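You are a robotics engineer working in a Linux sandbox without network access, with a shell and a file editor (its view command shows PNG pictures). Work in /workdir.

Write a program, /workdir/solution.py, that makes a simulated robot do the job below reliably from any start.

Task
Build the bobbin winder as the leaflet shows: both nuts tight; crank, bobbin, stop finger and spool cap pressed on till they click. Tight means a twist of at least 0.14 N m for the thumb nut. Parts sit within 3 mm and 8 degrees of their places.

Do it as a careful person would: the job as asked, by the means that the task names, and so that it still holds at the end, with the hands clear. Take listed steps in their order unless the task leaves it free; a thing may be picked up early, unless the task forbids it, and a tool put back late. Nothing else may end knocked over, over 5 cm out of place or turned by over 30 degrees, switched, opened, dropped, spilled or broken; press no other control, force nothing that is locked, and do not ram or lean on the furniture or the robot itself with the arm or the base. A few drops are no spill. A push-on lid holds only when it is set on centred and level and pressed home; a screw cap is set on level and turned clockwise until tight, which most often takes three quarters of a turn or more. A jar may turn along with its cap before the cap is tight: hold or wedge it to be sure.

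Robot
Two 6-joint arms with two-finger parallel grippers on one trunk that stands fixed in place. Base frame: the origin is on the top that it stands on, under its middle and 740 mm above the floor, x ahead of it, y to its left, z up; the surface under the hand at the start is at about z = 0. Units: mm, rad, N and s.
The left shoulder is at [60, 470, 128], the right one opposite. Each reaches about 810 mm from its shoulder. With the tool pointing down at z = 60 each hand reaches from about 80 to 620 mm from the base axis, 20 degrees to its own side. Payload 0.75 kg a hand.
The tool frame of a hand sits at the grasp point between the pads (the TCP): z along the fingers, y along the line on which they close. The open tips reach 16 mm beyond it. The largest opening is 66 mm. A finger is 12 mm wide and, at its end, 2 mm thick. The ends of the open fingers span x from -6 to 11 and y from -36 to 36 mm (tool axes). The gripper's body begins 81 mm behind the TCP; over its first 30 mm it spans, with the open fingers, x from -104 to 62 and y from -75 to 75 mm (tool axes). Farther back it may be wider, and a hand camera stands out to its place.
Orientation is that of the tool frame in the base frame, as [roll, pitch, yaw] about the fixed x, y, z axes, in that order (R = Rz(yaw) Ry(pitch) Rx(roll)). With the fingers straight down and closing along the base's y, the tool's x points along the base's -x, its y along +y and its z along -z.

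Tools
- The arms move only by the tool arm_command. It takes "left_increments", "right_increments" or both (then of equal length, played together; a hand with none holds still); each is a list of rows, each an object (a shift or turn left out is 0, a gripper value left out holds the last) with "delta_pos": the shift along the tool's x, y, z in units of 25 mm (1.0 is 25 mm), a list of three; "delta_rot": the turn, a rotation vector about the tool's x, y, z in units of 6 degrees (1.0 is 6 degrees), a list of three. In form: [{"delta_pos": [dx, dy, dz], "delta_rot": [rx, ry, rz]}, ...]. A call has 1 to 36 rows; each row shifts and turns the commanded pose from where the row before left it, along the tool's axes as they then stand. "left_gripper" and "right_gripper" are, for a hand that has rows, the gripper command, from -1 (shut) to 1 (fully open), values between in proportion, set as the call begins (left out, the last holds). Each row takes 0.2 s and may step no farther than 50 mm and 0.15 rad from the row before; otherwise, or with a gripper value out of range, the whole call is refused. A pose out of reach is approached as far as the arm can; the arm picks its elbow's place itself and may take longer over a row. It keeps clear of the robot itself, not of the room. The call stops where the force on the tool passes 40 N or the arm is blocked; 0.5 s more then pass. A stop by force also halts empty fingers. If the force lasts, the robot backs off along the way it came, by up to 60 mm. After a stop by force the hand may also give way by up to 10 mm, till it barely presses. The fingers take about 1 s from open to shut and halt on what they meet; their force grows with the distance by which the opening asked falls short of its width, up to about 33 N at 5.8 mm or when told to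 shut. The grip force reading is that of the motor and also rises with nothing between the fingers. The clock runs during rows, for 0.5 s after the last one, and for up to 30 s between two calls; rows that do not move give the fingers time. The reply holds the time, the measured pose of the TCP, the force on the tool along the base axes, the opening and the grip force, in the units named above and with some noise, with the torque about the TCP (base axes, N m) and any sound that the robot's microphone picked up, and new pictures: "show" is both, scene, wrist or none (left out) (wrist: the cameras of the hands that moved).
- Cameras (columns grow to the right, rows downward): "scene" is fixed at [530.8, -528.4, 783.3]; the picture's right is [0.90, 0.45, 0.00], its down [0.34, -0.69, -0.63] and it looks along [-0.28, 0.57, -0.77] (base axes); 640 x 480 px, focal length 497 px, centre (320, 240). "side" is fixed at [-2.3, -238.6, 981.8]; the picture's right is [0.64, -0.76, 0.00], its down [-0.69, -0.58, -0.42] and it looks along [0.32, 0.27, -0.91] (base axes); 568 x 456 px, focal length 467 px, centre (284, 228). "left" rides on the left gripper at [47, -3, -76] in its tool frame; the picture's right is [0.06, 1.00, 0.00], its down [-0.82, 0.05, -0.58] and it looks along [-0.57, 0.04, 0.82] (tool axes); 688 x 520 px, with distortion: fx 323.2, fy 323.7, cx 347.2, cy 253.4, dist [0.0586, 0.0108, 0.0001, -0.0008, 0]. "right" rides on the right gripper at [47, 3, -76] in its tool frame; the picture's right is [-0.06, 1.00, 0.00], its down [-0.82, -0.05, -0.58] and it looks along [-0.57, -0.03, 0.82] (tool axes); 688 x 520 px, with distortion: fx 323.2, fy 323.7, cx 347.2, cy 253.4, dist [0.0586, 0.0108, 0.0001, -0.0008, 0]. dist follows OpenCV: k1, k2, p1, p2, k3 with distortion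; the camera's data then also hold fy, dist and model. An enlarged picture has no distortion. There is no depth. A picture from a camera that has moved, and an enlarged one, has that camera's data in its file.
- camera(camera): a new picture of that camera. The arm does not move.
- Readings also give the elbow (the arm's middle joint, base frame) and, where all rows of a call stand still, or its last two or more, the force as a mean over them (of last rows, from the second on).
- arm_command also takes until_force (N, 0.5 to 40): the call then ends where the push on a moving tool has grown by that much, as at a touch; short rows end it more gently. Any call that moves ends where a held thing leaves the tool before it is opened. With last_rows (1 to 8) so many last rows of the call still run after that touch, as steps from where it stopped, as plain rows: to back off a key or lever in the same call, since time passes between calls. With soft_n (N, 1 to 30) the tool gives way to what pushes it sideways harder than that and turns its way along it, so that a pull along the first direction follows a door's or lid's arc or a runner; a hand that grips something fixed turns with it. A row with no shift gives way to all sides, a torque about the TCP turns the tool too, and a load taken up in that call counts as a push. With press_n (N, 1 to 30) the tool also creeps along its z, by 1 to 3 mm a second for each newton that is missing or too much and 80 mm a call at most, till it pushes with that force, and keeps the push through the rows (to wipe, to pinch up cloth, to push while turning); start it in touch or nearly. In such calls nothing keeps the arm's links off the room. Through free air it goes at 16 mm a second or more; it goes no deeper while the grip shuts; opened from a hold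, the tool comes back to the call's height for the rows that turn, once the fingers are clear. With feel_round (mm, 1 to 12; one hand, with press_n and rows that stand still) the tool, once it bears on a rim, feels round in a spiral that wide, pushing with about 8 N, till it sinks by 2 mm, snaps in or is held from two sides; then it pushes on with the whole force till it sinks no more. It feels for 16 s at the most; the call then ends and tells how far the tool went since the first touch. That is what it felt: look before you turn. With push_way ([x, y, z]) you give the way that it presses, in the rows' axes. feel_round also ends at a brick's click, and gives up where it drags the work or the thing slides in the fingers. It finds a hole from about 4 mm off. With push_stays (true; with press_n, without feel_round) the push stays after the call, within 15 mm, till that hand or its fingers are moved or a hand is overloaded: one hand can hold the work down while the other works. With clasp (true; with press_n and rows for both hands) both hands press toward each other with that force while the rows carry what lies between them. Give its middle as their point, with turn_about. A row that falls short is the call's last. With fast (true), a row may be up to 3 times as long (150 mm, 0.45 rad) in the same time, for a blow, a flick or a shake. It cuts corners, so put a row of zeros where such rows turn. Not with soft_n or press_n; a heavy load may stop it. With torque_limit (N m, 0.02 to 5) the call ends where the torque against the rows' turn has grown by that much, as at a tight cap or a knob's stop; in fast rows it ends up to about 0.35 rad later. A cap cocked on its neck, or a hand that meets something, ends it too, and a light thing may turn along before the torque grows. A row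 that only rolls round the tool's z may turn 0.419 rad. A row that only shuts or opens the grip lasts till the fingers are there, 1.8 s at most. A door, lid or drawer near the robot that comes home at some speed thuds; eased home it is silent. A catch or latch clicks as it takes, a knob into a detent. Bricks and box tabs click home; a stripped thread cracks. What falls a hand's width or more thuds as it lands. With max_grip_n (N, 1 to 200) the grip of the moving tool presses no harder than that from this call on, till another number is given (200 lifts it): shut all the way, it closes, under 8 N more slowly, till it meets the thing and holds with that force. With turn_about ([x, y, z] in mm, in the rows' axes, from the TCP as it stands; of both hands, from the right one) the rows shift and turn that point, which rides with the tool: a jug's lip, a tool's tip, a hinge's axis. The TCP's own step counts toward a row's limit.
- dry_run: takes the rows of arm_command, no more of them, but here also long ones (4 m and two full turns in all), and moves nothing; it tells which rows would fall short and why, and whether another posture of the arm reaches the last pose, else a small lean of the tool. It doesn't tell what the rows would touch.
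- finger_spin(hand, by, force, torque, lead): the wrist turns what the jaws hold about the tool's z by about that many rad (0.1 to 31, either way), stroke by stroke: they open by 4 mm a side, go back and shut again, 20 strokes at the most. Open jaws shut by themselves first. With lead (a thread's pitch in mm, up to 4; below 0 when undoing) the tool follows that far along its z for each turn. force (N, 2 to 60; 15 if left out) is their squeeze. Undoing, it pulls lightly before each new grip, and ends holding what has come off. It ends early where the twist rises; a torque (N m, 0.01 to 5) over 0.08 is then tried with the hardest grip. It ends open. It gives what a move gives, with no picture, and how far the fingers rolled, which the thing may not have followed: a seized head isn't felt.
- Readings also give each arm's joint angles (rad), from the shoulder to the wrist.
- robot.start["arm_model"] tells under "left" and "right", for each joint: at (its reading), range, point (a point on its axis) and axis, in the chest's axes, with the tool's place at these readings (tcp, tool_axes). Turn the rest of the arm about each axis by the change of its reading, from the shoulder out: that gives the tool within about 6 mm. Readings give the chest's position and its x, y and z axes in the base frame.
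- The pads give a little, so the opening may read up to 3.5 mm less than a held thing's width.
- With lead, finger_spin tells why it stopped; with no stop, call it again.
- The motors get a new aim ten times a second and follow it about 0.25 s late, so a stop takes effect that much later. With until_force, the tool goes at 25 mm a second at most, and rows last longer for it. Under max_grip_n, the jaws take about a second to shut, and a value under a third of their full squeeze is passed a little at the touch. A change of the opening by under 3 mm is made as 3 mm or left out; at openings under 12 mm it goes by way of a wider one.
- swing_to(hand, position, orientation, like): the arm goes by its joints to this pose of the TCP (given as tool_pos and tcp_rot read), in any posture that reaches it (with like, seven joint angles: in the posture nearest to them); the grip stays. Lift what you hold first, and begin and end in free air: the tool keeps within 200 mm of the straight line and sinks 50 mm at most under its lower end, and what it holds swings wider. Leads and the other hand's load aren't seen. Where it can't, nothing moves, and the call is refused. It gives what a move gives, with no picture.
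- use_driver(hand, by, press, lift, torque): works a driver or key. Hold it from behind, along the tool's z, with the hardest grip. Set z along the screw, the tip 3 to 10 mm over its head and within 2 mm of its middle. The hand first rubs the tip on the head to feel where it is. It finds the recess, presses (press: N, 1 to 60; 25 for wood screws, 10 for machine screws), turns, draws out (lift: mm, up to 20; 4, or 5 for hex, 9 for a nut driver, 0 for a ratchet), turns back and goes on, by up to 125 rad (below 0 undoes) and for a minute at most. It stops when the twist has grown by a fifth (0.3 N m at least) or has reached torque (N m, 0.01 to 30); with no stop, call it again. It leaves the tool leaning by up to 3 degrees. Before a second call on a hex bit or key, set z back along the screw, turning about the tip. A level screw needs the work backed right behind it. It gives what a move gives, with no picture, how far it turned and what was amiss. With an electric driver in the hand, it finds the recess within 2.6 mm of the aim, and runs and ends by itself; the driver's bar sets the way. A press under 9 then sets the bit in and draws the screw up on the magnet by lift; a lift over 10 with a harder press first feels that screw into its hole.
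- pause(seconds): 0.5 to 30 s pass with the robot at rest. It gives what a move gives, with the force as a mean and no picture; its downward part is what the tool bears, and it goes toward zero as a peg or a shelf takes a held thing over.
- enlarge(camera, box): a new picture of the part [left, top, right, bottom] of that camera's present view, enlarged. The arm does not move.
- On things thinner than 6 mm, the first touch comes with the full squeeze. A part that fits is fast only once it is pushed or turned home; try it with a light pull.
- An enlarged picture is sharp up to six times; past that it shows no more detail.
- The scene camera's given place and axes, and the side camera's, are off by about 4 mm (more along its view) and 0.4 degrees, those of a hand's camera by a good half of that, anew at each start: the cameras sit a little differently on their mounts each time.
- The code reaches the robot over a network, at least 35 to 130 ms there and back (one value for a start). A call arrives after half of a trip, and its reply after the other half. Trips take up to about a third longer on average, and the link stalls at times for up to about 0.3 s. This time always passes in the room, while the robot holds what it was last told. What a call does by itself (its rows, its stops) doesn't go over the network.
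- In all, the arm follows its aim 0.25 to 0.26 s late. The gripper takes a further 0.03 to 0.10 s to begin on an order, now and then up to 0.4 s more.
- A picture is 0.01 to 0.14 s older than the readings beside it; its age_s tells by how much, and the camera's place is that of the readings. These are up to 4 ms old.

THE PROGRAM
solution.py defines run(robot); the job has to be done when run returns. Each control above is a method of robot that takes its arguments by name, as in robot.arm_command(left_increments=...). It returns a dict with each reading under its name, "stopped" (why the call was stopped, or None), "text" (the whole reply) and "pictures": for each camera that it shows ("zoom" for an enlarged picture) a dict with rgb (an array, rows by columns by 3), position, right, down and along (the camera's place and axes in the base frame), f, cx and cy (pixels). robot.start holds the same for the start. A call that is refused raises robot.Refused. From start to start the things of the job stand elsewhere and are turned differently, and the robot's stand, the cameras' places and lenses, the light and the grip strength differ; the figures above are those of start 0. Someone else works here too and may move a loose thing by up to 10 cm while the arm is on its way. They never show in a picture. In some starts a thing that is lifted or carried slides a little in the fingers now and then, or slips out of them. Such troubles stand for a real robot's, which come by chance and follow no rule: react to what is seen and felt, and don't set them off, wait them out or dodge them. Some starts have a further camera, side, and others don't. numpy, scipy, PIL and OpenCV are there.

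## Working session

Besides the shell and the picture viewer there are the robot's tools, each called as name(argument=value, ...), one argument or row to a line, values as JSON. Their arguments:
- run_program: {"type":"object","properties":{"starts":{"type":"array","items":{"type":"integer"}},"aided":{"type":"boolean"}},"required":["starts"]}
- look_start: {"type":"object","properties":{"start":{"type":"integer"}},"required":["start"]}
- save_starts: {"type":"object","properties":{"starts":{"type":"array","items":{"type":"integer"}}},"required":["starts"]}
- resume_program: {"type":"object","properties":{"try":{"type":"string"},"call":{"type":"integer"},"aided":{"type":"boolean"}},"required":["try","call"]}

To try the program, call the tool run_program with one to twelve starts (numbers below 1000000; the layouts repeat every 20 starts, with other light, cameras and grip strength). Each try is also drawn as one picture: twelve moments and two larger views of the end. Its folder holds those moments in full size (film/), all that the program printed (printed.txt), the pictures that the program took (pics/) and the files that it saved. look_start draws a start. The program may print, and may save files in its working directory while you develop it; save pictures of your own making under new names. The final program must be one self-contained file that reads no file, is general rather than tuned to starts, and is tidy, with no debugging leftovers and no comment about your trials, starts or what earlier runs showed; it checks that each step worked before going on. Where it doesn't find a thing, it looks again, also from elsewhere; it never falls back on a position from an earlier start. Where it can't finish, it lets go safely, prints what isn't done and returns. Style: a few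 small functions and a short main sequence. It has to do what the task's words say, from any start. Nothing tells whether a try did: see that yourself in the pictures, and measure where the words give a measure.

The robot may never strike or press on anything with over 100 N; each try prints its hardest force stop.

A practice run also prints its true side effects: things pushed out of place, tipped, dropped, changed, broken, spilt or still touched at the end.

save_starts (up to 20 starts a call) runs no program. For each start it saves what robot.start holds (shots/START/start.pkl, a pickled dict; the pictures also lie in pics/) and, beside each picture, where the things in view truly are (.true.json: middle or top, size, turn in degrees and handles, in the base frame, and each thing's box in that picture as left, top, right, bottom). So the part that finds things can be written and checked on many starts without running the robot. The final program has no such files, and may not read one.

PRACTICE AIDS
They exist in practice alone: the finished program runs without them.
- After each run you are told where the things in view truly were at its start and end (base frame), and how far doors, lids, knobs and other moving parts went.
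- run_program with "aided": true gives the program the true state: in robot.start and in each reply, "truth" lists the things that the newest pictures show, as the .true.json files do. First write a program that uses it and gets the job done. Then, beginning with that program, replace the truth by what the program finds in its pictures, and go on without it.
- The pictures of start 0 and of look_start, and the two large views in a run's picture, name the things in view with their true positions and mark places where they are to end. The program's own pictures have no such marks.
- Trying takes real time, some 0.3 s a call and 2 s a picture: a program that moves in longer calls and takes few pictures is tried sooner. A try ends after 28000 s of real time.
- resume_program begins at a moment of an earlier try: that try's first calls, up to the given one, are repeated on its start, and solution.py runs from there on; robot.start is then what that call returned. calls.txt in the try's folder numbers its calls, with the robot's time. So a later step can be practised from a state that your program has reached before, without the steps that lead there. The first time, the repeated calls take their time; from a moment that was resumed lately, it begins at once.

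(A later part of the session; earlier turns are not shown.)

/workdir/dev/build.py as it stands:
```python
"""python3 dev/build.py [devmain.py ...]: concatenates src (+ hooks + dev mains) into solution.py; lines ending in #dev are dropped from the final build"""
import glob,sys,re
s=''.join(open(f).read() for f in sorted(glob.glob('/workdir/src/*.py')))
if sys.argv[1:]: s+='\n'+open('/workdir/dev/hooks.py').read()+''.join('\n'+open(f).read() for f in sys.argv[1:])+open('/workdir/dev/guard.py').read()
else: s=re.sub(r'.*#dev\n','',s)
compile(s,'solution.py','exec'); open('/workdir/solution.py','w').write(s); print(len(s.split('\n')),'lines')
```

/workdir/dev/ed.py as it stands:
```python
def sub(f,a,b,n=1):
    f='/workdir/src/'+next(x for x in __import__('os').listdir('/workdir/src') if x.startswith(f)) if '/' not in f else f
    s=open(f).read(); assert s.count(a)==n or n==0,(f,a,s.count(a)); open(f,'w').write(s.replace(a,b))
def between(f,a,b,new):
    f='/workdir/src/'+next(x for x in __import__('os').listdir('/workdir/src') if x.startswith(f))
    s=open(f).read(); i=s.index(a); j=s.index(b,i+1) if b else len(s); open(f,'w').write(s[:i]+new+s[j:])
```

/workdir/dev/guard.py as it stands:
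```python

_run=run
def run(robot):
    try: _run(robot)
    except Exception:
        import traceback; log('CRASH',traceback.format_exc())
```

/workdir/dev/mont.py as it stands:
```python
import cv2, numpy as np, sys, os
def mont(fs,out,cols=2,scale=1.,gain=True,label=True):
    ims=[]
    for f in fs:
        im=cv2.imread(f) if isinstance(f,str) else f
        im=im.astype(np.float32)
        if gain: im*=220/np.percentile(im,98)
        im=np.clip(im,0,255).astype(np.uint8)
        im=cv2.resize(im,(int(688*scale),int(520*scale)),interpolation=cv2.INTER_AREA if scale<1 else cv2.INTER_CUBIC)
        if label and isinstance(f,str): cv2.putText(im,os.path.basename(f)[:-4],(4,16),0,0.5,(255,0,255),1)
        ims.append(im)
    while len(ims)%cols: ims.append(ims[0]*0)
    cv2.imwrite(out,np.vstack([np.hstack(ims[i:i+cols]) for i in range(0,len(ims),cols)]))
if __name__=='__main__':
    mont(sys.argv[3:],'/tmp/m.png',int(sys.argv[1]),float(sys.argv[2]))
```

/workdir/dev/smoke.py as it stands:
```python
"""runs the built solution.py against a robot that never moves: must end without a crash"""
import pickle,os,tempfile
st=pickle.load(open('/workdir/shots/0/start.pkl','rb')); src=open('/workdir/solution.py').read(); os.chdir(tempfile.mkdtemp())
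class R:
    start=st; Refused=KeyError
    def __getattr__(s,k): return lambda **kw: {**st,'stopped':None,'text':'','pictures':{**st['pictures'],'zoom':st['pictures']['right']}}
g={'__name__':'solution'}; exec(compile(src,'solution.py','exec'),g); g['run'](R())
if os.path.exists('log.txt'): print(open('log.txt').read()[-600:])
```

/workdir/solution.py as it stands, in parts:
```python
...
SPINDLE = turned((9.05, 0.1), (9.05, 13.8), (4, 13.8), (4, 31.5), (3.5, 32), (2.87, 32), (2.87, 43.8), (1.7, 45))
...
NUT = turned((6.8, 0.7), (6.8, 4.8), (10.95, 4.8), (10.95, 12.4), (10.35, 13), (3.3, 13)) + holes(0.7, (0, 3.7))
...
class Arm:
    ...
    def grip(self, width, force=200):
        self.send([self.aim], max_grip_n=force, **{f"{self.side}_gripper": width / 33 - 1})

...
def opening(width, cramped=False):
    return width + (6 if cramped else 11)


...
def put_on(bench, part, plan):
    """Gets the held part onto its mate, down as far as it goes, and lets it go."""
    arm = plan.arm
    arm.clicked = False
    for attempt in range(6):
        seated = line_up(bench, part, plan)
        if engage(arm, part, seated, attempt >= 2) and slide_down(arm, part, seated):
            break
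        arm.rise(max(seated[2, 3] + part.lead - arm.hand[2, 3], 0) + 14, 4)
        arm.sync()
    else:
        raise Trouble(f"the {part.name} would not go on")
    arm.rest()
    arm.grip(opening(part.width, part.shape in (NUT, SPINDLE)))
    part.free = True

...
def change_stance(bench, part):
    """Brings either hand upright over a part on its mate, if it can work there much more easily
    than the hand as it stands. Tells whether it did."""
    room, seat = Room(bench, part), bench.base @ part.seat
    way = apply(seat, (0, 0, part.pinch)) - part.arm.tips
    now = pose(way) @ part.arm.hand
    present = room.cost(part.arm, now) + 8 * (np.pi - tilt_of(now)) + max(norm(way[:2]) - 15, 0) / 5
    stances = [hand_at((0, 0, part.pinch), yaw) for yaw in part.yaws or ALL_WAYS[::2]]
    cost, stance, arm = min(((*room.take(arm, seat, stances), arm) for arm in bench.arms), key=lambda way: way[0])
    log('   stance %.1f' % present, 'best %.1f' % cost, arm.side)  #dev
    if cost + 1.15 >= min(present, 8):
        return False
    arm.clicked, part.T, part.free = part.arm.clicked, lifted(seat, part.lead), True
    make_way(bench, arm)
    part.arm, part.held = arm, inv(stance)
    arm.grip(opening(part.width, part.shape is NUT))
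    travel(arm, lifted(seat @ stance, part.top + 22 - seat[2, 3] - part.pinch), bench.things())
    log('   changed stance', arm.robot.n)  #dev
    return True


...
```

```bash
cd /workdir && awk '/PLAN spindle/{c++} /PLAN bridge/{exit} c>=1' runs/075_start229/log.txt | grep -v "dry\|CHECKP" | sed 's/  */ /g' | cut -c1-400; grep -n -B6 -A3 "hardest at" runs/075_start234/log.txt | grep -v "dry" | sed 's/  */ /g' | cut -c1-140 | head -16;  awk '/PLAN crank/{c++} /PLAN stop/{exit} c>=1' runs/075_start235/log.txt | grep -v "dry\|CHECKP\|^  base" | sed 's/  */ /g' | cut -c1-130; ls runs/075_start229; tail -c 300 runs/075_start229/trace.txt
```

```text
PLAN spindle left 226 seated yaw 300 285 lean -0
 seen 231 [ 1.12 -0.61 0.54 0.17 -0.26 -0. ] score 0.57 share 0.77
 grasp [-0.16 -2.91 0.35 -0.08 -0.35 0.24] width 16.7
 held 242 [ 0.05 0.07 -0.52 -0.5 0.14 -0. ] tilt 0.8 share 0.87 0.87 pinch [ 5.22 0.02 11.03]
 base 243 [-0.01 -0.01 0.41 0.05 -0.36 -0.02] share 0.72
 engage True 252 [-0.17 1.03 -3.59 0.31 -0.11 0.33] F [-0.7 4.3 2. ] w 16.7
 down lead 14.0 253 [ -0.16 0.72 -12.8 0.26 0.13 -0.59] F [-2.4 3.7 8.8] w 16.7
 call 255 arm_command | clock: 369.8 / left joints allow a turn about the tool's z of: [2.967, -2.967] / stops so far: 1, the hardest at 40 N / stopped in row 1 (left hand): the force on the tool passed its limit at 40 N (the readings are from after the stop); the commanded pose is now the measured one
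TROUBLE 255 stopped in row 1 (left hand): the force on the tool passed its limit at 40 N (the readings are from after the stop); the commanded pose is now the measured one (array([200.65, -52.67, 22.06]), 21.1)
 base 261 [ 0.09 0.3 0.59 -0.09 -0.29 0.05] share 0.73
 inspect 262 [-0.36 0.04 -0.18 0.08 -0.1 -0. ] score 0.60 share 0.86
220- inspect 948 [-0.34 0.3 1.93 2.64 -2.34 -0.52] score 0.79 share 0.75
221- press z 62.6 [-0.5 0.2 13.9] [ -0.53 -14.71 -4.19 3.17 -2.7 -1.34] 9.0
222- press z 62.0 [ 0.3 -1.1 17.3] [ 0.74 -23.04 -11.86 0.83 0.81 -0.51] 9.2
223- press z 61.9 [-0.2 -3.1 24.6] [ 0.74 -31.51 -17.5 2.42 0.11 -0.58] 9.0
224- press z 61.8 [ 1.3 -4.8 27.3] [ 0.78 -36.44 -21.16 3.38 -0.32 -0.57] 9.0
225- press z 61.8 [-0.7 -1.4 25.2] [ 1.38 -41.85 -21.66 2.79 -3.87 0.47] 9.0
226: call 961 arm_command | clock: 1543.0 / left joints allow a turn about the tool's z of: [4.189, -1.745] / stops so far: 1, the hardest a
227- press z 62.4 [ 0.1 -1.3 3.6] [0. 0. 0. 0. 0. 0.] 9.0
228- base 967 [-0.21 -0.08 0.09 0.1 0.06 -0.01] share 0.68
229- inspect 968 [-0.31 -0.44 1.85 -3.63 -1.97 -7.34] score 0.76 share 0.80
--
233- turned back 988 -8.367622521641806 13.0 -0.06
234- base 994 [ 0.01 0.08 -0.13 0.14 0.11 -0.04] share 0.70
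235- inspect 995 [-0.23 -0.49 1.8 -3.23 -2.81 -0.02] score 0.79 share 0.77
236- press z 62.4 [ 1.4 -3.7 19.2] [ -1.17 -18.29 -3.06 1.56 -2.72 0.21] 8.0
237- press z 62.4 [-0.3 -0.1 20.2] [ -0.71 -26.06 -8.27 1.53 -3.56 1.07] 8.0
PLAN crank right 790 [ 280. -300. 9.17] yaw 23 113 lean 90
 seen 797 [ 0.45 -0.02 0.15 -0.74 -0.39 -0.72] score 0.66 share 0.67
 grasp [-1.39 1.04 -1.35 -0.04 0.91 0.01] width 13.2
 held 809 [-3.65 -1.28 21.24 -3.09 28.36 3.17] tilt 59.2 share 0.19 0.52 pinch [-2.06 -0.41 25.2 ]
TROUBLE 809 the crank has swung in the fingers (array([ 318.29, -305.99, 28.14]), 13.2)
 held 814 [ 5.39 -0.05 -1. 0.58 15.41 -0.11] tilt 1.3 share 0.55 0.69 pinch [ 0.51 -0.39 19.14]
TROUBLE 814 the crank has swung in the fingers (array([ 307.92, -317.45, 52.59]), 13.2)
 held 819 [-0. 0.01 -0.08 0.05 -0.09 0.04] tilt 1.4 share 0.67 0.67 pinch [ 0.55 -0.35 19.06]
 set down [-0.12 0.14 -1.19 -0.07 0.01 0.25] [-3.2 -1.6 12. ]
PLAN crank right 828 seated yaw 120 90 lean -0
 seen 833 [-0.06 0.08 1.42 -1.37 -0.78 0.25] score 0.65 share 0.66
 grasp [ 0.25 0.63 0.03 0.24 -0.17 0.09] width 16.8
 held 843 [ 0.51 -0.02 0.13 0.04 0.5 -0.08] tilt 0.9 share 0.63 0.63 pinch [ 3.59 -0.03 11.36]
 engage True 848 [-0.32 -1.19 -3.82 -0.14 0.21 -0.14] F [-0.5 -4.1 2. ] w 16.8
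 down lead 8.0 849 [ 0.37 -0.76 -6.03 -0.02 -0.31 0.26] F [ 1.1 -0.9 15.1] w 16.8
 inspect 857 [ 0.48 0.18 1.02 -0.98 -0.39 0.79] score 0.68 share 0.67
 stance 0.6 best 0.2 left
 press z 70.0 [ 0.5 2.8 16.9] [ -0.48 -18.18 -4.53 -0.84 -0.95 -1.92] 12.0
 press z 69.6 [ 0. 0.4 18. ] [ -1.03 -25.67 -11.15 -1.32 -0.34 -4.46] 12.0
 call 866 arm_command | clock: 1332.3 / right joints allow a turn about the tool's z of: [3.316, -2.618] / heard: snap
 press z 69.1 [ 0.7 1.7 26. ] [ -1.67 -33.78 -15.32 -2.07 -2.87 -4.92] 12.0
 inspect 873 [ 0.13 -0.66 1.37 -1.81 1.02 -0.3 ] score 0.68 share 0.68
0095_seen.jpg
0113_seen.jpg
0123_held.jpg
0124_base.jpg
0148_base.jpg
0149_insp.jpg
0156_seen.jpg
0172_held.jpg
0173_base.jpg
0189_base.jpg
0190_insp.jpg
0196_seen.jpg
0207_held.jpg
0208_base.jpg
0208_mate.jpg
0225_base.jpg
0226_insp.jpg
0231_seen.jpg
0242_held.jpg
0243_base.jpg
0261_base.jpg
0262_insp.jpg
0269_seen.jpg
0279_held.jpg
0280_base.jpg
0303_base.jpg
0304_insp.jpg
0310_seen.jpg
0321_held.jpg
0322_base.jpg
0341_base.jpg
0342_insp.jpg
0358_base.jpg
0359_insp.jpg
0376_base.jpg
0377_insp.jpg
0396_base.jpg
0397_insp.jpg
0419_base.jpg
0420_insp.jpg
0443_base.jpg
0444_insp.jpg
0460_base.jpg
0461_insp.jpg
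0477_base.jpg
0478_insp.jpg
0501_base.jpg
0502_insp.jpg
0507_seen.jpg
0518_held.jpg
0519_base.jpg
0536_base.jpg
0537_insp.jpg
0552_base.jpg
0553_insp.jpg
0572_base.jpg
0573_insp.jpg
0590_base.jpg
0591_insp.jpg
0610_base.jpg
0611_insp.jpg
0637_base.jpg
0638_insp.jpg
0654_base.jpg
0655_insp.jpg
0681_base.jpg
0682_insp.jpg
0706_base.jpg
0707_insp.jpg
0723_base.jpg
0724_insp.jpg
0744_base.jpg
0745_insp.jpg
0752_seen.jpg
0763_held.jpg
0764_base.jpg
0764_mate.jpg
0780_base.jpg
0781_insp.jpg
0798_base.jpg
0799_insp.jpg
0806_seen.jpg
0819_held.jpg
0834_seen.jpg
0846_held.jpg
0847_base.jpg
0866_base.jpg
0867_insp.jpg
0893_base.jpg
0894_insp.jpg
0899_seen.jpg
0909_held.jpg
0910_base.jpg
0930_base.jpg
0931_insp.jpg
0954_base.jpg
0955_insp.jpg
0962_seen.jpg
0976_held.jpg
0977_base.jpg
0988_held.jpg
0989_base.jpg
1009_base.jpg
1010_insp.jpg
1015_seen.jpg
1028_held.jpg
1029_base.jpg
1045_base.jpg
1046_insp.jpg
1051_seen.jpg
1064_held.jpg
1065_base.jpg
1065_mate.jpg
1085_base.jpg
1086_insp.jpg
1092_seen.jpg
1104_held.jpg
1105_base.jpg
1105_mate.jpg
1120_held.jpg
1121_base.jpg
1121_mate.jpg
1145_base.jpg
1146_insp.jpg
1154_seen.jpg
1167_held.jpg
1168_base.jpg
1168_mate.jpg
1184_held.jpg
1185_base.jpg
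1185_mate.jpg
1199_base.jpg
1200_insp.jpg
1218_base.jpg
1219_insp.jpg
calls.txt
cp_0.pkl
cp_1.pkl
cp_10.pkl
cp_11.pkl
cp_12.pkl
cp_13.pkl
cp_14.pkl
cp_2.pkl
cp_3.pkl
cp_4.pkl
cp_5.pkl
cp_6.pkl
cp_7.pkl
cp_8.pkl
cp_9.pkl
cp_found.pkl
film
film.png
log.txt
pics
printed.txt
rec.pkl
solution.py
trace.txt
223 swing_to {'hand': 'right'} [225.1, 21.7, 190.8] [1.244, 0.592, 0.0, 0.824, 0.007, 1.698, -0.059] [-0.1, -2.8, -2.2] [0.05, 0.03, 0.03] 40.5
1224 arm_command {'right_increments': 18} [309.1, -375.8, 188.0] [0.368, -0.312, 0.0, 2.03, -0.009, 1.398, 0.382] [6.9, 3.4, 1.8] [0.06, -0.23, -0.01] 40.5
```

```bash
cd /workdir && export OMP_NUM_THREADS=1 && python3 - <<'E'
exec(open('dev/ed.py').read())
sub('80','''    arm.grip(opening(part.width, part.shape in (NUT, SPINDLE)))
    part.free = True''','''    arm.grip(opening(part.width, part.shape is NUT))
    part.free = True''')
E
python3 dev/build.py && python3 -W ignore dev/smoke.py 2>&1 | tail -3; grep -n " log(\|#dev\|open(\|pickle\|VERBOSE\|truth" solution.py; cp solution.py dev/solution_076.bak; md5sum solution.py; diff dev/solution_072.bak solution.py
```

```text
2042 lines
Stopped: the base was not found
Not fitted: drive wheel, idler hub, rubber tyre, spindle, bridge plate, thumb nut, thumb nut, bobbin, crank, stop finger, thread guide, spool pin, felt pad, thread spool, spool cap
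33c311f8a7f69b2e30275b933813e389  solution.py
1266c1266
<           (WHEEL, [(0, 2.13, 0), LEANING]), (TYRE, [SIDE, LEANING]),
---
>           (WHEEL, [(0, 2.13, 0), LEANING]), (TYRE, [SIDE, LEANING]), (FELT, [SIDE, LEANING]),
1624c1624,1625
<     """How far the tip of a loose shaft or pin that the part goes on stands off its place."""
---
>     """How far the tip of a loose shaft or pin that the part goes on stands off its place. The
>     wheel's shaft has no play."""
1627c1628
<     if mate is None:
---
>     if mate is None or mate.shape is WHEEL:
```

run_program(
  starts=[236,237,238,239,240,241,242,243,244,245,246,247],
)

```text
start 236: the program ran to its end; ended at 1678 s after 1128 calls; force stops 0; side effects: none; picture: runs/076_start236/film.png
truly, at the start (base frame, mm): drive wheel middle [287.0, -237.0, 24.0], turned 40.0 degrees; idler hub middle [54.0, 111.0, 7.0], turned -66.0 degrees; rubber tyre middle [195.0, 537.0, 5.0], turned 62.0 degrees; spindle middle [407.0, 308.0, 23.0], turned 87.0 degrees; bridge plate middle [343.0, 43.0, 16.0], turned -116.0 degrees; spool pin middle [306.0, 260.0, 49.0], turned -105.0 degrees; felt pad middle [334.0, 360.0, 20.0], turned -105.0 degrees; thread spool middle [210.0, 246.0, 26.0], turned -77.0 degrees; thread guide middle [320.0, 310.0, 32.0], turned -105.0 degrees; thumb nut middle [441.0, -180.0, 7.0], turned -65.0 degrees; thumb nut middle [213.0, -212.0, 7.0], turned 54.0 degrees; crank middle [440.0, -12.0, 8.0], turned 53.0 degrees; bobbin middle [429.0, 206.0, 6.0], turned -137.0 degrees; stop finger middle [183.0, -141.0, 6.0], turned 38.0 degrees; spool cap middle [394.0, -110.0, 6.0], turned -108.0 degrees; pin rest middle [320.0, 310.0, 13.0], turned -105.0 degrees
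truly, at the end (base frame, mm): drive wheel middle [199.0, 35.0, 42.0], turned 70.0 degrees; idler hub middle [199.0, 78.0, 25.0], turned -77.0 degrees; rubber tyre middle [199.0, 78.0, 26.0], turned -56.0 degrees; spindle middle [198.0, 104.0, 41.0], turned 41.0 degrees; bridge plate middle [199.0, 60.0, 38.0], turned -89.0 degrees; spool pin middle [229.0, 175.0, 57.0], turned -116.0 degrees; felt pad middle [229.0, 176.0, 32.0], turned -179.0 degrees; thread spool middle [229.0, 176.0, 60.0], turned -75.0 degrees; thread guide middle [243.0, 143.0, 40.0], turned -89.0 degrees; thumb nut middle [198.0, 132.0, 48.0], turned -34.0 degrees; thumb nut middle [200.0, -10.0, 48.0], turned 41.0 degrees; crank middle [199.0, 19.0, 73.0], turned -89.0 degrees; bobbin middle [198.0, 104.0, 56.0], turned -166.0 degrees; stop finger middle [225.0, 104.0, 56.0], turned -90.0 degrees; spool cap middle [229.0, 175.0, 93.0], turned -32.0 degrees; pin rest middle [321.0, 311.0, 13.0], turned -105.0 degrees
crank: the crank is not where it was
The bobbin winder is built.

start 237: the program ran to its end; ended at 1944 s after 1275 calls; force stops 0; side effects: none; picture: runs/076_start237/film.png
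truly, at the start (base frame, mm): drive wheel middle [250.0, -286.0, 24.0], turned 59.0 degrees; idler hub middle [433.0, 114.0, 7.0], turned 17.0 degrees; rubber tyre middle [209.0, 312.0, 5.0], turned -79.0 degrees; spindle middle [81.0, 259.0, 23.0], turned 59.0 degrees; bridge plate middle [324.0, 66.0, 16.0], turned -80.0 degrees; spool pin middle [338.0, 198.0, 49.0], turned -91.0 degrees; felt pad middle [340.0, 302.0, 20.0], turned -91.0 degrees; thread spool middle [165.0, 249.0, 26.0], turned -14.0 degrees; thread guide middle [339.0, 250.0, 32.0], turned -91.0 degrees; thumb nut middle [284.0, -217.0, 7.0], turned -43.0 degrees; thumb nut middle [328.0, -141.0, 7.0], turned -67.0 degrees; crank middle [410.0, -10.0, 8.0], turned 132.0 degrees; bobbin middle [426.0, 271.0, 6.0], turned 7.0 degrees; stop finger middle [77.0, 11.0, 6.0], turned -61.0 degrees; spool cap middle [434.0, -134.0, 6.0], turned -43.0 degrees; bridge rest middle [323.0, 67.0, 6.0], turned -80.0 degrees
truly, at the end (base frame, mm): drive wheel middle [205.0, 37.0, 42.0], turned 88.0 degrees; idler hub middle [205.0, 80.0, 25.0], turned -14.0 degrees; rubber tyre middle [204.0, 80.0, 26.0], turned -122.0 degrees; bridge plate middle [205.0, 62.0, 38.0], turned -90.0 degrees; spool pin middle [236.0, 177.0, 57.0], turned -98.0 degrees; felt pad middle [237.0, 176.0, 32.0], turned -157.0 degrees; thread spool middle [237.0, 176.0, 60.0], turned -15.0 degrees; thread guide middle [251.0, 144.0, 40.0], turned -90.0 degrees; thumb nut middle [205.0, -9.0, 48.0], turned -78.0 degrees; thumb nut middle [205.0, 133.0, 48.0], turned -32.0 degrees; crank middle [205.0, 21.0, 73.0], turned -90.0 degrees; bobbin middle [205.0, 105.0, 56.0], turned -26.0 degrees; stop finger middle [232.0, 105.0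, 56.0], turned -88.0 degrees; spool cap middle [236.0, 177.0, 93.0], turned 5.0 degrees; pin rest middle [339.0, 250.0, 13.0], turned -91.0 degrees; winder base middle [219.0, 81.0, 29.0], turned -90.0 degrees
The bobbin winder is built.

start 238: the program ran to its end; ended at 1633 s after 1080 calls; force stops 0; side effects: none; picture: runs/076_start238/film.png
truly, at the start (base frame, mm): drive wheel middle [311.0, -199.0, 24.0], turned 116.0 degrees; idler hub middle [87.0, 213.0, 7.0], turned 146.0 degrees; rubber tyre middle [220.0, 285.0, 5.0], turned 114.0 degrees; spindle middle [457.0, 310.0, 23.0], turned -71.0 degrees; bridge plate middle [318.0, -29.0, 16.0], turned -93.0 degrees; spool pin middle [337.0, 102.0, 49.0], turned -99.0 degrees; felt pad middle [353.0, 204.0, 20.0], turned -99.0 degrees; thread spool middle [224.0, 410.0, 26.0], turned 107.0 degrees; thread guide middle [345.0, 153.0, 32.0], turned -99.0 degrees; thumb nut middle [216.0, -354.0, 7.0], turned -35.0 degrees; thumb nut middle [398.0, -192.0, 7.0], turned -36.0 degrees; crank middle [155.0, -222.0, 8.0], turned 125.0 degrees; bobbin middle [508.0, 280.0, 6.0], turned 28.0 degrees; stop finger middle [403.0, -19.0, 6.0], turned 121.0 degrees; spool cap middle [446.0, -291.0, 6.0], turned 110.0 degrees; pin rest middle [345.0, 153.0, 13.0], turned -99.0 degrees
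truly, at the end (base frame, mm): drive wheel middle [200.0, -83.0, 42.0], turned 147.0 degrees; idler hub middle [199.0, -39.0, 25.0], turned 157.0 degrees; spindle middle [198.0, -14.0, 41.0], turned -128.0 degrees; bridge plate middle [199.0, -57.0, 38.0], turned -88.0 degrees; spool pin middle [227.0, 59.0, 57.0], turned -108.0 degrees; felt pad middle [227.0, 58.0, 32.0], turned 17.0 degrees; thread spool middle [228.0, 58.0, 60.0], turned 48.0 degrees; thread guide middle [242.0, 26.0, 40.0], turned -89.0 degrees; thumb nut middle [201.0, -127.0, 48.0], turned -54.0 degrees; thumb nut middle [197.0, 14.0, 48.0], turned -74.0 degrees; crank middle [200.0, -98.0, 73.0], turned -88.0 degrees; bobbin middle [198.0, -14.0, 56.0], turned 44.0 degrees; stop finger middle [225.0, -13.0, 56.0], turned -90.0 degrees; spool cap middle [227.0, 59.0, 93.0], turned -11.0 degrees; pin rest middle [346.0, 149.0, 13.0], turned -99.0 degrees; thread cone middle [600.0, 475.0, 57.0], turned -20.0 degrees
rubber tyre: the rubber tyre is not where it was
The bobbin winder is built.

start 239: the program ran to its end; ended at 1687 s after 1131 calls; force stops 0; side effects: none; picture: runs/076_start239/film.png
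truly, at the start (base frame, mm): drive wheel middle [78.0, -255.0, 24.0], turned 153.0 degrees; idler hub middle [443.0, 161.0, 7.0], turned 19.0 degrees; rubber tyre middle [83.0, 211.0, 5.0], turned 174.0 degrees; spindle middle [384.0, 211.0, 23.0], turned -7.0 degrees; bridge plate middle [396.0, 1.0, 16.0], turned -101.0 degrees; spool pin middle [312.0, 248.0, 49.0], turned -70.0 degrees; felt pad middle [276.0, 346.0, 20.0], turned -70.0 degrees; thread spool middle [499.0, 312.0, 26.0], turned -140.0 degrees; thread guide middle [294.0, 297.0, 32.0], turned -70.0 degrees; thumb nut middle [487.0, -14.0, 7.0], turned -80.0 degrees; thumb nut middle [186.0, -102.0, 7.0], turned -166.0 degrees; crank middle [267.0, -262.0, 8.0], turned 21.0 degrees; bobbin middle [379.0, 439.0, 6.0], turned -30.0 degrees; stop finger middle [246.0, -145.0, 6.0], turned -30.0 degrees; spool cap middle [292.0, -374.0, 6.0], turned 16.0 degrees; bridge rest middle [396.0, 2.0, 6.0], turned -101.0 degrees
truly, at the end (base frame, mm): drive wheel middle [254.0, -19.0, 42.0], turned 118.0 degrees; idler hub middle [255.0, 24.0, 25.0], turned -26.0 degrees; spindle middle [254.0, 50.0, 41.0], turned -35.0 degrees; bridge plate middle [255.0, 8.0, 38.0], turned -91.0 degrees; spool pin middle [287.0, 120.0, 57.0], turned -95.0 degrees; felt pad middle [288.0, 121.0, 32.0], turned -136.0 degrees; thread spool middle [287.0, 121.0, 60.0], turned 173.0 degrees; thread guide middle [301.0, 88.0, 40.0], turned -90.0 degrees; thumb nut middle [255.0, 78.0, 48.0], turned 148.0 degrees; thumb nut middle [253.0, -64.0, 48.0], turned 152.0 degrees; crank middle [254.0, -35.0, 73.0], turned -90.0 degrees; bobbin middle [254.0, 50.0, 56.0], turned -106.0 degrees; stop finger middle [282.0,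 50.0, 56.0], turned -91.0 degrees; spool cap middle [287.0, 120.0, 93.0], turned 91.0 degrees; pin rest middle [295.0, 294.0, 13.0], turned -70.0 degrees; winder base middle [268.0, 26.0, 29.0], turned -91.0 degrees
The bobbin winder is built.

start 240: the program ran to its end; ended at 1447 s after 870 calls; force stops 0; side effects: none; picture: runs/076_start240/film.png
truly, at the start (base frame, mm): drive wheel middle [409.0, -213.0, 24.0], turned -56.0 degrees; idler hub middle [338.0, 364.0, 7.0], turned 83.0 degrees; rubber tyre middle [362.0, 229.0, 5.0], turned -157.0 degrees; spindle middle [430.0, 352.0, 23.0], turned 24.0 degrees; bridge plate middle [338.0, -53.0, 16.0], turned -100.0 degrees; spool pin middle [296.0, 150.0, 49.0], turned -89.0 degrees; felt pad middle [294.0, 254.0, 20.0], turned -89.0 degrees; thread spool middle [203.0, 394.0, 26.0], turned -97.0 degrees; thread guide middle [295.0, 202.0, 32.0], turned -89.0 degrees; thumb nut middle [481.0, -251.0, 7.0], turned 100.0 degrees; thumb nut middle [266.0, -340.0, 7.0], turned 145.0 degrees; crank middle [185.0, -277.0, 8.0], turned 6.0 degrees; bobbin middle [325.0, 68.0, 6.0], turned 76.0 degrees; stop finger middle [277.0, -193.0, 6.0], turned -72.0 degrees; spool cap middle [59.0, -181.0, 6.0], turned -130.0 degrees; bridge rest middle [338.0, -52.0, 6.0], turned -100.0 degrees
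truly, at the end (base frame, mm): drive wheel middle [210.0, -49.0, 52.0], turned -6.0 degrees; idler hub middle [338.0, 364.0, 7.0], turned 83.0 degrees; rubber tyre middle [362.0, 229.0, 5.0], turned -157.0 degrees; spindle middle [430.0, 352.0, 23.0], turned 24.0 degrees; bridge plate middle [338.0, -53.0, 16.0], turned -100.0 degrees; spool pin middle [296.0, 150.0, 49.0], turned -89.0 degrees; felt pad middle [294.0, 254.0, 20.0], turned -89.0 degrees; thread spool middle [203.0, 394.0, 26.0], turned -97.0 degrees; thread guide middle [295.0, 202.0, 32.0], turned -89.0 degrees; thumb nut middle [481.0, -251.0, 7.0], turned 100.0 degrees; thumb nut middle [266.0, -340.0, 7.0], turned 145.0 degrees; crank middle [185.0, -277.0, 8.0], turned 6.0 degrees; bobbin middle [325.0, 68.0, 6.0], turned 76.0 degrees; stop finger middle [277.0, -193.0, 6.0], turned -72.0 degrees; spool cap middle [59.0, -181.0, 6.0], turned -130.0 degrees; pin rest middle [295.0, 202.0, 13.0], turned -89.0 degrees
drive wheel: stopped in row 1 (right hand): the held thing left the tool; the commanded pose is now the measured one
drive wheel: the drive wheel is out of reach
drive wheel: the drive wheel is out of reach
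drive wheel: the drive wheel is not where it was
drive wheel: the drive wheel is not where it was
drive wheel: the drive wheel is not where it was
drive wheel: the drive wheel is not where it was
Stopped: the drive wheel was not found
Not fitted: drive wheel, idler hub, rubber tyre, spindle, bridge plate, thumb nut, thumb nut, bobbin, crank, stop finger, thread guide, spool pin, felt pad, thread spool, spool cap

start 241: the program ran to its end; ended at 1619 s after 1077 calls; force stops 0; side effects: none; picture: runs/076_start241/film.png
truly, at the start (base frame, mm): drive wheel middle [405.0, -365.0, 24.0], turned -83.0 degrees; idler hub middle [133.0, 292.0, 7.0], turned 68.0 degrees; rubber tyre middle [193.0, 203.0, 5.0], turned -76.0 degrees; spindle middle [443.0, 161.0, 23.0], turned -126.0 degrees; bridge plate middle [366.0, 75.0, 16.0], turned -87.0 degrees; spool pin middle [347.0, 249.0, 49.0], turned -85.0 degrees; felt pad middle [338.0, 353.0, 20.0], turned -85.0 degrees; thread spool middle [440.0, 272.0, 26.0], turned -18.0 degrees; thread guide middle [342.0, 301.0, 32.0], turned -85.0 degrees; thumb nut middle [106.0, -140.0, 7.0], turned 42.0 degrees; thumb nut middle [427.0, -126.0, 7.0], turned 151.0 degrees; crank middle [459.0, -54.0, 8.0], turned -8.0 degrees; bobbin middle [467.0, -3.0, 6.0], turned -31.0 degrees; stop finger middle [242.0, -160.0, 6.0], turned -108.0 degrees; spool cap middle [331.0, -250.0, 6.0], turned -41.0 degrees; bridge rest middle [366.0, 76.0, 6.0], turned -87.0 degrees
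truly, at the end (base frame, mm): drive wheel middle [251.0, -13.0, 42.0], turned -9.0 degrees; idler hub middle [251.0, 30.0, 25.0], turned 53.0 degrees; rubber tyre middle [250.0, 29.0, 26.0], turned -104.0 degrees; spindle middle [251.0, 55.0, 41.0], turned -154.0 degrees; bridge plate middle [250.0, 12.0, 38.0], turned -90.0 degrees; spool pin middle [282.0, 126.0, 57.0], turned -104.0 degrees; felt pad middle [283.0, 126.0, 32.0], turned -150.0 degrees; thread spool middle [282.0, 126.0, 60.0], turned -47.0 degrees; thread guide middle [297.0, 93.0, 40.0], turned -90.0 degrees; thumb nut middle [251.0, -59.0, 48.0], turned 1.0 degrees; thumb nut middle [250.0, 83.0, 48.0], turned 121.0 degrees; crank middle [251.0, -29.0, 73.0], turned -90.0 degrees; bobbin middle [251.0, 55.0, 56.0], turned 0.0 degrees; stop finger middle [278.0, 55.0, 56.0], turned -90.0 degrees; spool cap middle [282.0, 126.0, 93.0], turned 5.0 degrees; pin rest middle [342.0, 299.0, 13.0], turned -85.0 degrees
drive wheel: the drive wheel is not where it was
The bobbin winder is built.

start 242: the program ran to its end; ended at 1729 s after 1175 calls; force stops 0; side effects: none; picture: runs/076_start242/film.png
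truly, at the start (base frame, mm): drive wheel middle [424.0, -408.0, 24.0], turned 165.0 degrees; idler hub middle [377.0, -52.0, 7.0], turned 179.0 degrees; rubber tyre middle [429.0, -37.0, 5.0], turned -53.0 degrees; spindle middle [290.0, 199.0, 23.0], turned -159.0 degrees; bridge plate middle [372.0, -198.0, 16.0], turned -64.0 degrees; spool pin middle [357.0, 37.0, 49.0], turned -89.0 degrees; felt pad middle [356.0, 141.0, 20.0], turned -89.0 degrees; thread spool middle [252.0, 136.0, 26.0], turned 23.0 degrees; thread guide middle [356.0, 89.0, 32.0], turned -89.0 degrees; thumb nut middle [199.0, -506.0, 7.0], turned 75.0 degrees; thumb nut middle [106.0, -160.0, 7.0], turned 3.0 degrees; crank middle [329.0, -433.0, 8.0], turned -150.0 degrees; bobbin middle [184.0, 230.0, 6.0], turned -6.0 degrees; stop finger middle [227.0, -334.0, 6.0], turned -83.0 degrees; spool cap middle [256.0, -420.0, 6.0], turned -151.0 degrees; pin rest middle [356.0, 89.0, 13.0], turned -89.0 degrees
truly, at the end (base frame, mm): drive wheel middle [202.0, -167.0, 42.0], turned -150.0 degrees; idler hub middle [202.0, -123.0, 25.0], turned 42.0 degrees; rubber tyre middle [202.0, -123.0, 26.0], turned -27.0 degrees; spindle middle [202.0, -98.0, 41.0], turned 172.0 degrees; bridge plate middle [201.0, -140.0, 38.0], turned -90.0 degrees; spool pin middle [235.0, -27.0, 57.0], turned -110.0 degrees; felt pad middle [235.0, -27.0, 32.0], turned -132.0 degrees; thread spool middle [235.0, -27.0, 60.0], turned 67.0 degrees; thread guide middle [249.0, -60.0, 40.0], turned -90.0 degrees; thumb nut middle [201.0, -212.0, 48.0], turned 110.0 degrees; thumb nut middle [202.0, -70.0, 48.0], turned -13.0 degrees; crank middle [202.0, -182.0, 73.0], turned -90.0 degrees; bobbin middle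 [202.0, -98.0, 56.0], turned -22.0 degrees; stop finger middle [230.0, -98.0, 56.0], turned -92.0 degrees; spool cap middle [235.0, -27.0, 93.0], turned -106.0 degrees; bridge rest middle [373.0, -197.0, 6.0], turned -64.0 degrees
The bobbin winder is built.

start 243: the program ran to its end; ended at 1766 s after 1174 calls; force stops 0; side effects: none; picture: runs/076_start243/film.png
truly, at the start (base frame, mm): drive wheel middle [445.0, -398.0, 24.0], turned -63.0 degrees; idler hub middle [469.0, 110.0, 7.0], turned -45.0 degrees; rubber tyre middle [179.0, 83.0, 5.0], turned -136.0 degrees; spindle middle [328.0, 304.0, 23.0], turned -13.0 degrees; bridge plate middle [406.0, -43.0, 16.0], turned -90.0 degrees; spool pin middle [407.0, 93.0, 49.0], turned -85.0 degrees; felt pad middle [398.0, 197.0, 20.0], turned -85.0 degrees; thread spool middle [123.0, -12.0, 26.0], turned 86.0 degrees; thread guide middle [403.0, 145.0, 32.0], turned -85.0 degrees; thumb nut middle [231.0, -403.0, 7.0], turned -140.0 degrees; thumb nut middle [390.0, -325.0, 7.0], turned 85.0 degrees; crank middle [92.0, -240.0, 8.0], turned -53.0 degrees; bobbin middle [371.0, -164.0, 6.0], turned 36.0 degrees; stop finger middle [259.0, -286.0, 6.0], turned 79.0 degrees; spool cap middle [447.0, -267.0, 6.0], turned 103.0 degrees; bridge rest middle [406.0, -42.0, 6.0], turned -90.0 degrees
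truly, at the end (base frame, mm): drive wheel middle [244.0, -129.0, 42.0], turned -15.0 degrees; idler hub middle [243.0, -86.0, 25.0], turned -88.0 degrees; rubber tyre middle [243.0, -86.0, 26.0], turned -133.0 degrees; spindle middle [243.0, -60.0, 41.0], turned -56.0 degrees; bridge plate middle [243.0, -103.0, 38.0], turned -89.0 degrees; spool pin middle [274.0, 12.0, 57.0], turned -99.0 degrees; felt pad middle [274.0, 11.0, 32.0], turned -119.0 degrees; thread spool middle [274.0, 11.0, 60.0], turned 129.0 degrees; thread guide middle [288.0, -21.0, 40.0], turned -89.0 degrees; thumb nut middle [245.0, -174.0, 48.0], turned -122.0 degrees; thumb nut middle [242.0, -32.0, 48.0], turned 120.0 degrees; crank middle [244.0, -145.0, 73.0], turned -89.0 degrees; bobbin middle [243.0, -60.0, 56.0], turned 65.0 degrees; stop finger middle [270.0, -60.0, 56.0], turned -88.0 degrees; spool cap middle [274.0, 11.0, 93.0], turned 133.0 degrees; pin rest middle [405.0, 145.0, 13.0], turned -85.0 degrees
idler hub: the fingers missed the idler hub
thread spool: the thread spool is not where it was
The bobbin winder is built.

start 244: the program ran to its end; ended at 1680 s after 1159 calls; force stops 0; side effects: none; picture: runs/076_start244/film.png
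truly, at the start (base frame, mm): drive wheel middle [183.0, -165.0, 24.0], turned -143.0 degrees; idler hub middle [332.0, 287.0, 7.0], turned -74.0 degrees; rubber tyre middle [247.0, 416.0, 5.0], turned 3.0 degrees; spindle middle [93.0, 273.0, 23.0], turned -128.0 degrees; bridge plate middle [305.0, 46.0, 16.0], turned -104.0 degrees; spool pin middle [237.0, 242.0, 49.0], turned -106.0 degrees; felt pad middle [266.0, 341.0, 20.0], turned -106.0 degrees; thread spool middle [156.0, 319.0, 26.0], turned 134.0 degrees; thread guide middle [251.0, 292.0, 32.0], turned -106.0 degrees; thumb nut middle [150.0, -367.0, 7.0], turned 90.0 degrees; thumb nut middle [195.0, -250.0, 7.0], turned 89.0 degrees; crank middle [305.0, -91.0, 8.0], turned -33.0 degrees; bobbin middle [327.0, 232.0, 6.0], turned 144.0 degrees; stop finger middle [196.0, -336.0, 6.0], turned -59.0 degrees; spool cap middle [-27.0, -82.0, 6.0], turned 71.0 degrees; leaflet middle [518.0, 12.0, 133.0], turned -92.0 degrees
truly, at the end (base frame, mm): drive wheel middle [155.0, -12.0, 42.0], turned 124.0 degrees; idler hub middle [155.0, 31.0, 25.0], turned -137.0 degrees; rubber tyre middle [155.0, 31.0, 26.0], turned -74.0 degrees; spindle middle [155.0, 57.0, 41.0], turned -127.0 degrees; bridge plate middle [156.0, 15.0, 38.0], turned -90.0 degrees; spool pin middle [187.0, 128.0, 57.0], turned -121.0 degrees; felt pad middle [187.0, 128.0, 32.0], turned -164.0 degrees; thread spool middle [187.0, 128.0, 60.0], turned 121.0 degrees; thread guide middle [201.0, 96.0, 40.0], turned -90.0 degrees; thumb nut middle [155.0, 85.0, 48.0], turned 127.0 degrees; thumb nut middle [155.0, -57.0, 48.0], turned 96.0 degrees; crank middle [155.0, -27.0, 73.0], turned -91.0 degrees; bobbin middle [155.0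, 57.0, 56.0], turned 116.0 degrees; stop finger middle [182.0, 57.0, 56.0], turned -91.0 degrees; spool cap middle [187.0, 128.0, 93.0], turned 72.0 degrees; pin rest middle [251.0, 291.0, 13.0], turned -107.0 degrees
drive wheel: stopped in row 6 (right hand): the held thing left the tool; the commanded pose is now the measured one
The bobbin winder is built.

start 245: the program ran to its end; ended at 1534 s after 1026 calls; force stops 0; side effects: none; picture: runs/076_start245/film.png
truly, at the start (base frame, mm): drive wheel middle [154.0, -146.0, 24.0], turned -42.0 degrees; idler hub middle [109.0, 216.0, 7.0], turned -63.0 degrees; rubber tyre middle [366.0, 39.0, 5.0], turned -74.0 degrees; spindle middle [447.0, 327.0, 23.0], turned -20.0 degrees; bridge plate middle [451.0, -51.0, 16.0], turned -102.0 degrees; spool pin middle [246.0, 121.0, 49.0], turned -118.0 degrees; felt pad middle [295.0, 213.0, 20.0], turned -118.0 degrees; thread spool middle [252.0, 341.0, 26.0], turned -132.0 degrees; thread guide middle [270.0, 167.0, 32.0], turned -118.0 degrees; thumb nut middle [371.0, -157.0, 7.0], turned 141.0 degrees; thumb nut middle [351.0, -269.0, 7.0], turned -50.0 degrees; crank middle [414.0, -374.0, 8.0], turned 126.0 degrees; bobbin middle [369.0, 171.0, 6.0], turned -102.0 degrees; stop finger middle [152.0, -353.0, 6.0], turned -44.0 degrees; spool cap middle [209.0, -272.0, 6.0], turned 122.0 degrees; winder base middle [270.0, -70.0, 29.0], turned -90.0 degrees
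truly, at the end (base frame, mm): drive wheel middle [250.0, -120.0, 42.0], turned -55.0 degrees; idler hub middle [249.0, -77.0, 25.0], turned -61.0 degrees; rubber tyre middle [249.0, -78.0, 26.0], turned 81.0 degrees; spindle middle [248.0, -52.0, 41.0], turned -79.0 degrees; bridge plate middle [250.0, -94.0, 38.0], turned -89.0 degrees; spool pin middle [278.0, 21.0, 57.0], turned -120.0 degrees; felt pad middle [279.0, 20.0, 32.0], turned 2.0 degrees; thread spool middle [279.0, 21.0, 60.0], turned -161.0 degrees; thread guide middle [293.0, -13.0, 40.0], turned -89.0 degrees; thumb nut middle [247.0, -24.0, 48.0], turned 151.0 degrees; thumb nut middle [251.0, -165.0, 48.0], turned -28.0 degrees; crank middle [250.0, -136.0, 73.0], turned -88.0 degrees; bobbin middle [248.0, -52.0, 56.0], turned -128.0 degrees; stop finger middle [276.0, -51.0, 56.0], turned -88.0 degrees; spool cap middle [278.0, 21.0, 93.0], turned 124.0 degrees; pin rest middle [272.0, 162.0, 13.0], turned -119.0 degrees
The bobbin winder is built.

start 246: the program ran to its end; ended at 1623 s after 1110 calls; force stops 0; side effects: none; picture: runs/076_start246/film.png
truly, at the start (base frame, mm): drive wheel middle [200.0, -366.0, 24.0], turned 61.0 degrees; idler hub middle [250.0, 251.0, 7.0], turned -20.0 degrees; rubber tyre middle [206.0, 186.0, 5.0], turned 107.0 degrees; spindle middle [397.0, 27.0, 23.0], turned -168.0 degrees; bridge plate middle [291.0, -60.0, 16.0], turned -76.0 degrees; spool pin middle [304.0, 76.0, 49.0], turned -86.0 degrees; felt pad middle [296.0, 180.0, 20.0], turned -86.0 degrees; thread spool middle [85.0, 149.0, 26.0], turned -137.0 degrees; thread guide middle [300.0, 128.0, 32.0], turned -86.0 degrees; thumb nut middle [385.0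, -180.0, 7.0], turned -36.0 degrees; thumb nut middle [259.0, -215.0, 7.0], turned 132.0 degrees; crank middle [348.0, -355.0, 8.0], turned -112.0 degrees; bobbin middle [304.0, 237.0, 6.0], turned 50.0 degrees; stop finger middle [255.0, -297.0, 6.0], turned -87.0 degrees; spool cap middle [373.0, 104.0, 6.0], turned -149.0 degrees; pin rest middle [300.0, 128.0, 13.0], turned -86.0 degrees
truly, at the end (base frame, mm): drive wheel middle [150.0, -75.0, 42.0], turned 106.0 degrees; idler hub middle [150.0, -32.0, 25.0], turned -63.0 degrees; rubber tyre middle [150.0, -32.0, 26.0], turned 102.0 degrees; spindle middle [150.0, -6.0, 41.0], turned -91.0 degrees; bridge plate middle [150.0, -48.0, 38.0], turned -90.0 degrees; spool pin middle [181.0, 66.0, 57.0], turned -103.0 degrees; felt pad middle [181.0, 65.0, 32.0], turned -119.0 degrees; thread spool middle [181.0, 65.0, 60.0], turned -121.0 degrees; thread guide middle [195.0, 32.0, 40.0], turned -89.0 degrees; thumb nut middle [151.0, -120.0, 48.0], turned -47.0 degrees; thumb nut middle [149.0, 22.0, 48.0], turned 149.0 degrees; crank middle [150.0, -90.0, 73.0], turned -90.0 degrees; bobbin middle [150.0, -6.0, 56.0], turned 18.0 degrees; stop finger middle [177.0, -6.0, 56.0], turned -90.0 degrees; spool cap middle [181.0, 65.0, 93.0], turned 173.0 degrees; thread cone middle [550.0, 475.0, 57.0], turned -20.0 degrees
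rubber tyre: the rubber tyre is not where it was
The bobbin winder is built.

start 247: the program ran to its end; ended at 1582 s after 1073 calls; force stops 0; side effects: none; picture: runs/076_start247/film.png
truly, at the start (base frame, mm): drive wheel middle [273.0, -411.0, 24.0], turned -28.0 degrees; idler hub middle [461.0, 238.0, 7.0], turned 114.0 degrees; rubber tyre middle [205.0, 328.0, 5.0], turned -120.0 degrees; spindle middle [325.0, 247.0, 23.0], turned -100.0 degrees; bridge plate middle [383.0, 69.0, 16.0], turned -87.0 degrees; spool pin middle [393.0, 209.0, 49.0], turned -92.0 degrees; felt pad middle [397.0, 313.0, 20.0], turned -92.0 degrees; thread spool middle [463.0, 437.0, 26.0], turned -65.0 degrees; thread guide middle [395.0, 261.0, 32.0], turned -92.0 degrees; thumb nut middle [150.0, -71.0, 7.0], turned 68.0 degrees; thumb nut middle [382.0, -239.0, 7.0], turned 37.0 degrees; crank middle [216.0, -213.0, 8.0], turned -85.0 degrees; bobbin middle [259.0, 250.0, 6.0], turned -51.0 degrees; stop finger middle [98.0, -298.0, 6.0], turned 23.0 degrees; spool cap middle [402.0, -77.0, 6.0], turned -22.0 degrees; pin rest middle [395.0, 261.0, 13.0], turned -92.0 degrees
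truly, at the end (base frame, mm): drive wheel middle [252.0, -20.0, 42.0], turned 23.0 degrees; idler hub middle [252.0, 23.0, 25.0], turned 76.0 degrees; rubber tyre middle [252.0, 23.0, 26.0], turned -164.0 degrees; spindle middle [252.0, 49.0, 41.0], turned -129.0 degrees; bridge plate middle [252.0, 5.0, 38.0], turned -90.0 degrees; spool pin middle [285.0, 119.0, 57.0], turned -119.0 degrees; felt pad middle [285.0, 119.0, 32.0], turned -165.0 degrees; thread spool middle [285.0, 119.0, 60.0], turned -126.0 degrees; thread guide middle [299.0, 86.0, 40.0], turned -90.0 degrees; thumb nut middle [251.0, -65.0, 48.0], turned 39.0 degrees; thumb nut middle [252.0, 77.0, 48.0], turned 81.0 degrees; crank middle [252.0, -36.0, 73.0], turned -89.0 degrees; bobbin middle [252.0, 49.0, 56.0], turned -82.0 degrees; stop finger middle [280.0, 49.0, 56.0], turned -93.0 degrees; spool cap middle [285.0, 119.0, 93.0], turned -18.0 degrees; pin rest middle [399.0, 259.0, 13.0], turned -92.0 degrees
spool cap: the fingers did not get to the spool cap
The bobbin winder is built.
```

```bash
cd /workdir/runs/076_start240/pics && ls | grep png | sort -n | awk -F_ '$1>90 && $1<260' | tr '\n' ' '; awk '$1>90 && $1<180' ../calls.txt | grep -v "arm_command\|dry_run" | awk '{printf "%s:%s:%s ", $1,$2,substr($4,1,3)}'; grep -c dry ../calls.txt; python3 ../../../dev/mont.py 4 0.5 $(ls | grep png | sort -n | awk -F_ '$1>100' | head -12)
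```

```text
093_left.png 094_zoom.png 095_zoom.png 096_zoom.png 099_left.png 101_zoom.png 108_right.png 109_zoom.png 126_right.png 131_right.png 132_zoom.png 133_zoom.png 140_right.png 141_zoom.png 142_zoom.png 146_right.png 147_zoom.png 148_zoom.png 152_right.png 153_zoom.png 156_right.png 157_zoom.png 158_zoom.png 162_right.png 163_zoom.png 164_zoom.png 168_right.png 169_zoom.png 172_right.png 173_zoom.png 174_zoom.png 178_right.png 179_zoom.png 180_zoom.png 181_zoom.png 184_right.png 185_zoom.png 187_zoom.png 188_zoom.png 191_right.png 192_zoom.png 196_right.png 197_zoom.png 198_zoom.png 202_right.png 205_right.png 206_zoom.png 207_zoom.png 208_zoom.png 211_right.png 212_zoom.png 214_zoom.png 217_right.png 218_zoom.png 219_zoom.png 220_zoom.png 221_zoom.png 225_right.png 226_zoom.png 227_zoom.png 228_zoom.png 229_zoom.png 230_zoom.png 236_left.png 237_zoom.png 240_left.png 243_left.png 244_zoom.png 245_zoom.png 246_zoom.png 250_left.png 251_zoom.png 252_zoom.png 253_zoom.png 256_left.png 257_zoom.png 258_zoom.png 259_zoom.png 105:179.0:swi 107:179.9:enl 108:180.2:enl 111:184.7:swi 115:190.8:enl 116:192.1:enl 117:194.2:swi 120:199.2:enl 121:200.3:enl 122:202.7:swi 125:210.4:enl 126:212.8:swi 129:217.8:enl 130:219.0:enl 131:220.8:swi 134:225.8:enl 135:227.1:enl 136:229.4:swi 139:237.0:enl 140:238.9:swi 143:245.1:enl 144:246.3:enl 145:248.4:swi 148:252.1:enl 149:253.8:enl 150:254.9:enl 151:256.9:swi 154:261.9:enl 155:263.6:enl 156:265.2:enl 157:267.4:swi 160:275.1:enl 161:277.1:swi 164:283.6:enl 165:284.8:enl 166:287.0:swi 169:294.0:swi 172:298.6:enl 173:300.0:enl 174:301.3:enl 175:303.7:swi 178:307.7:enl 179:309.8:enl 1
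```

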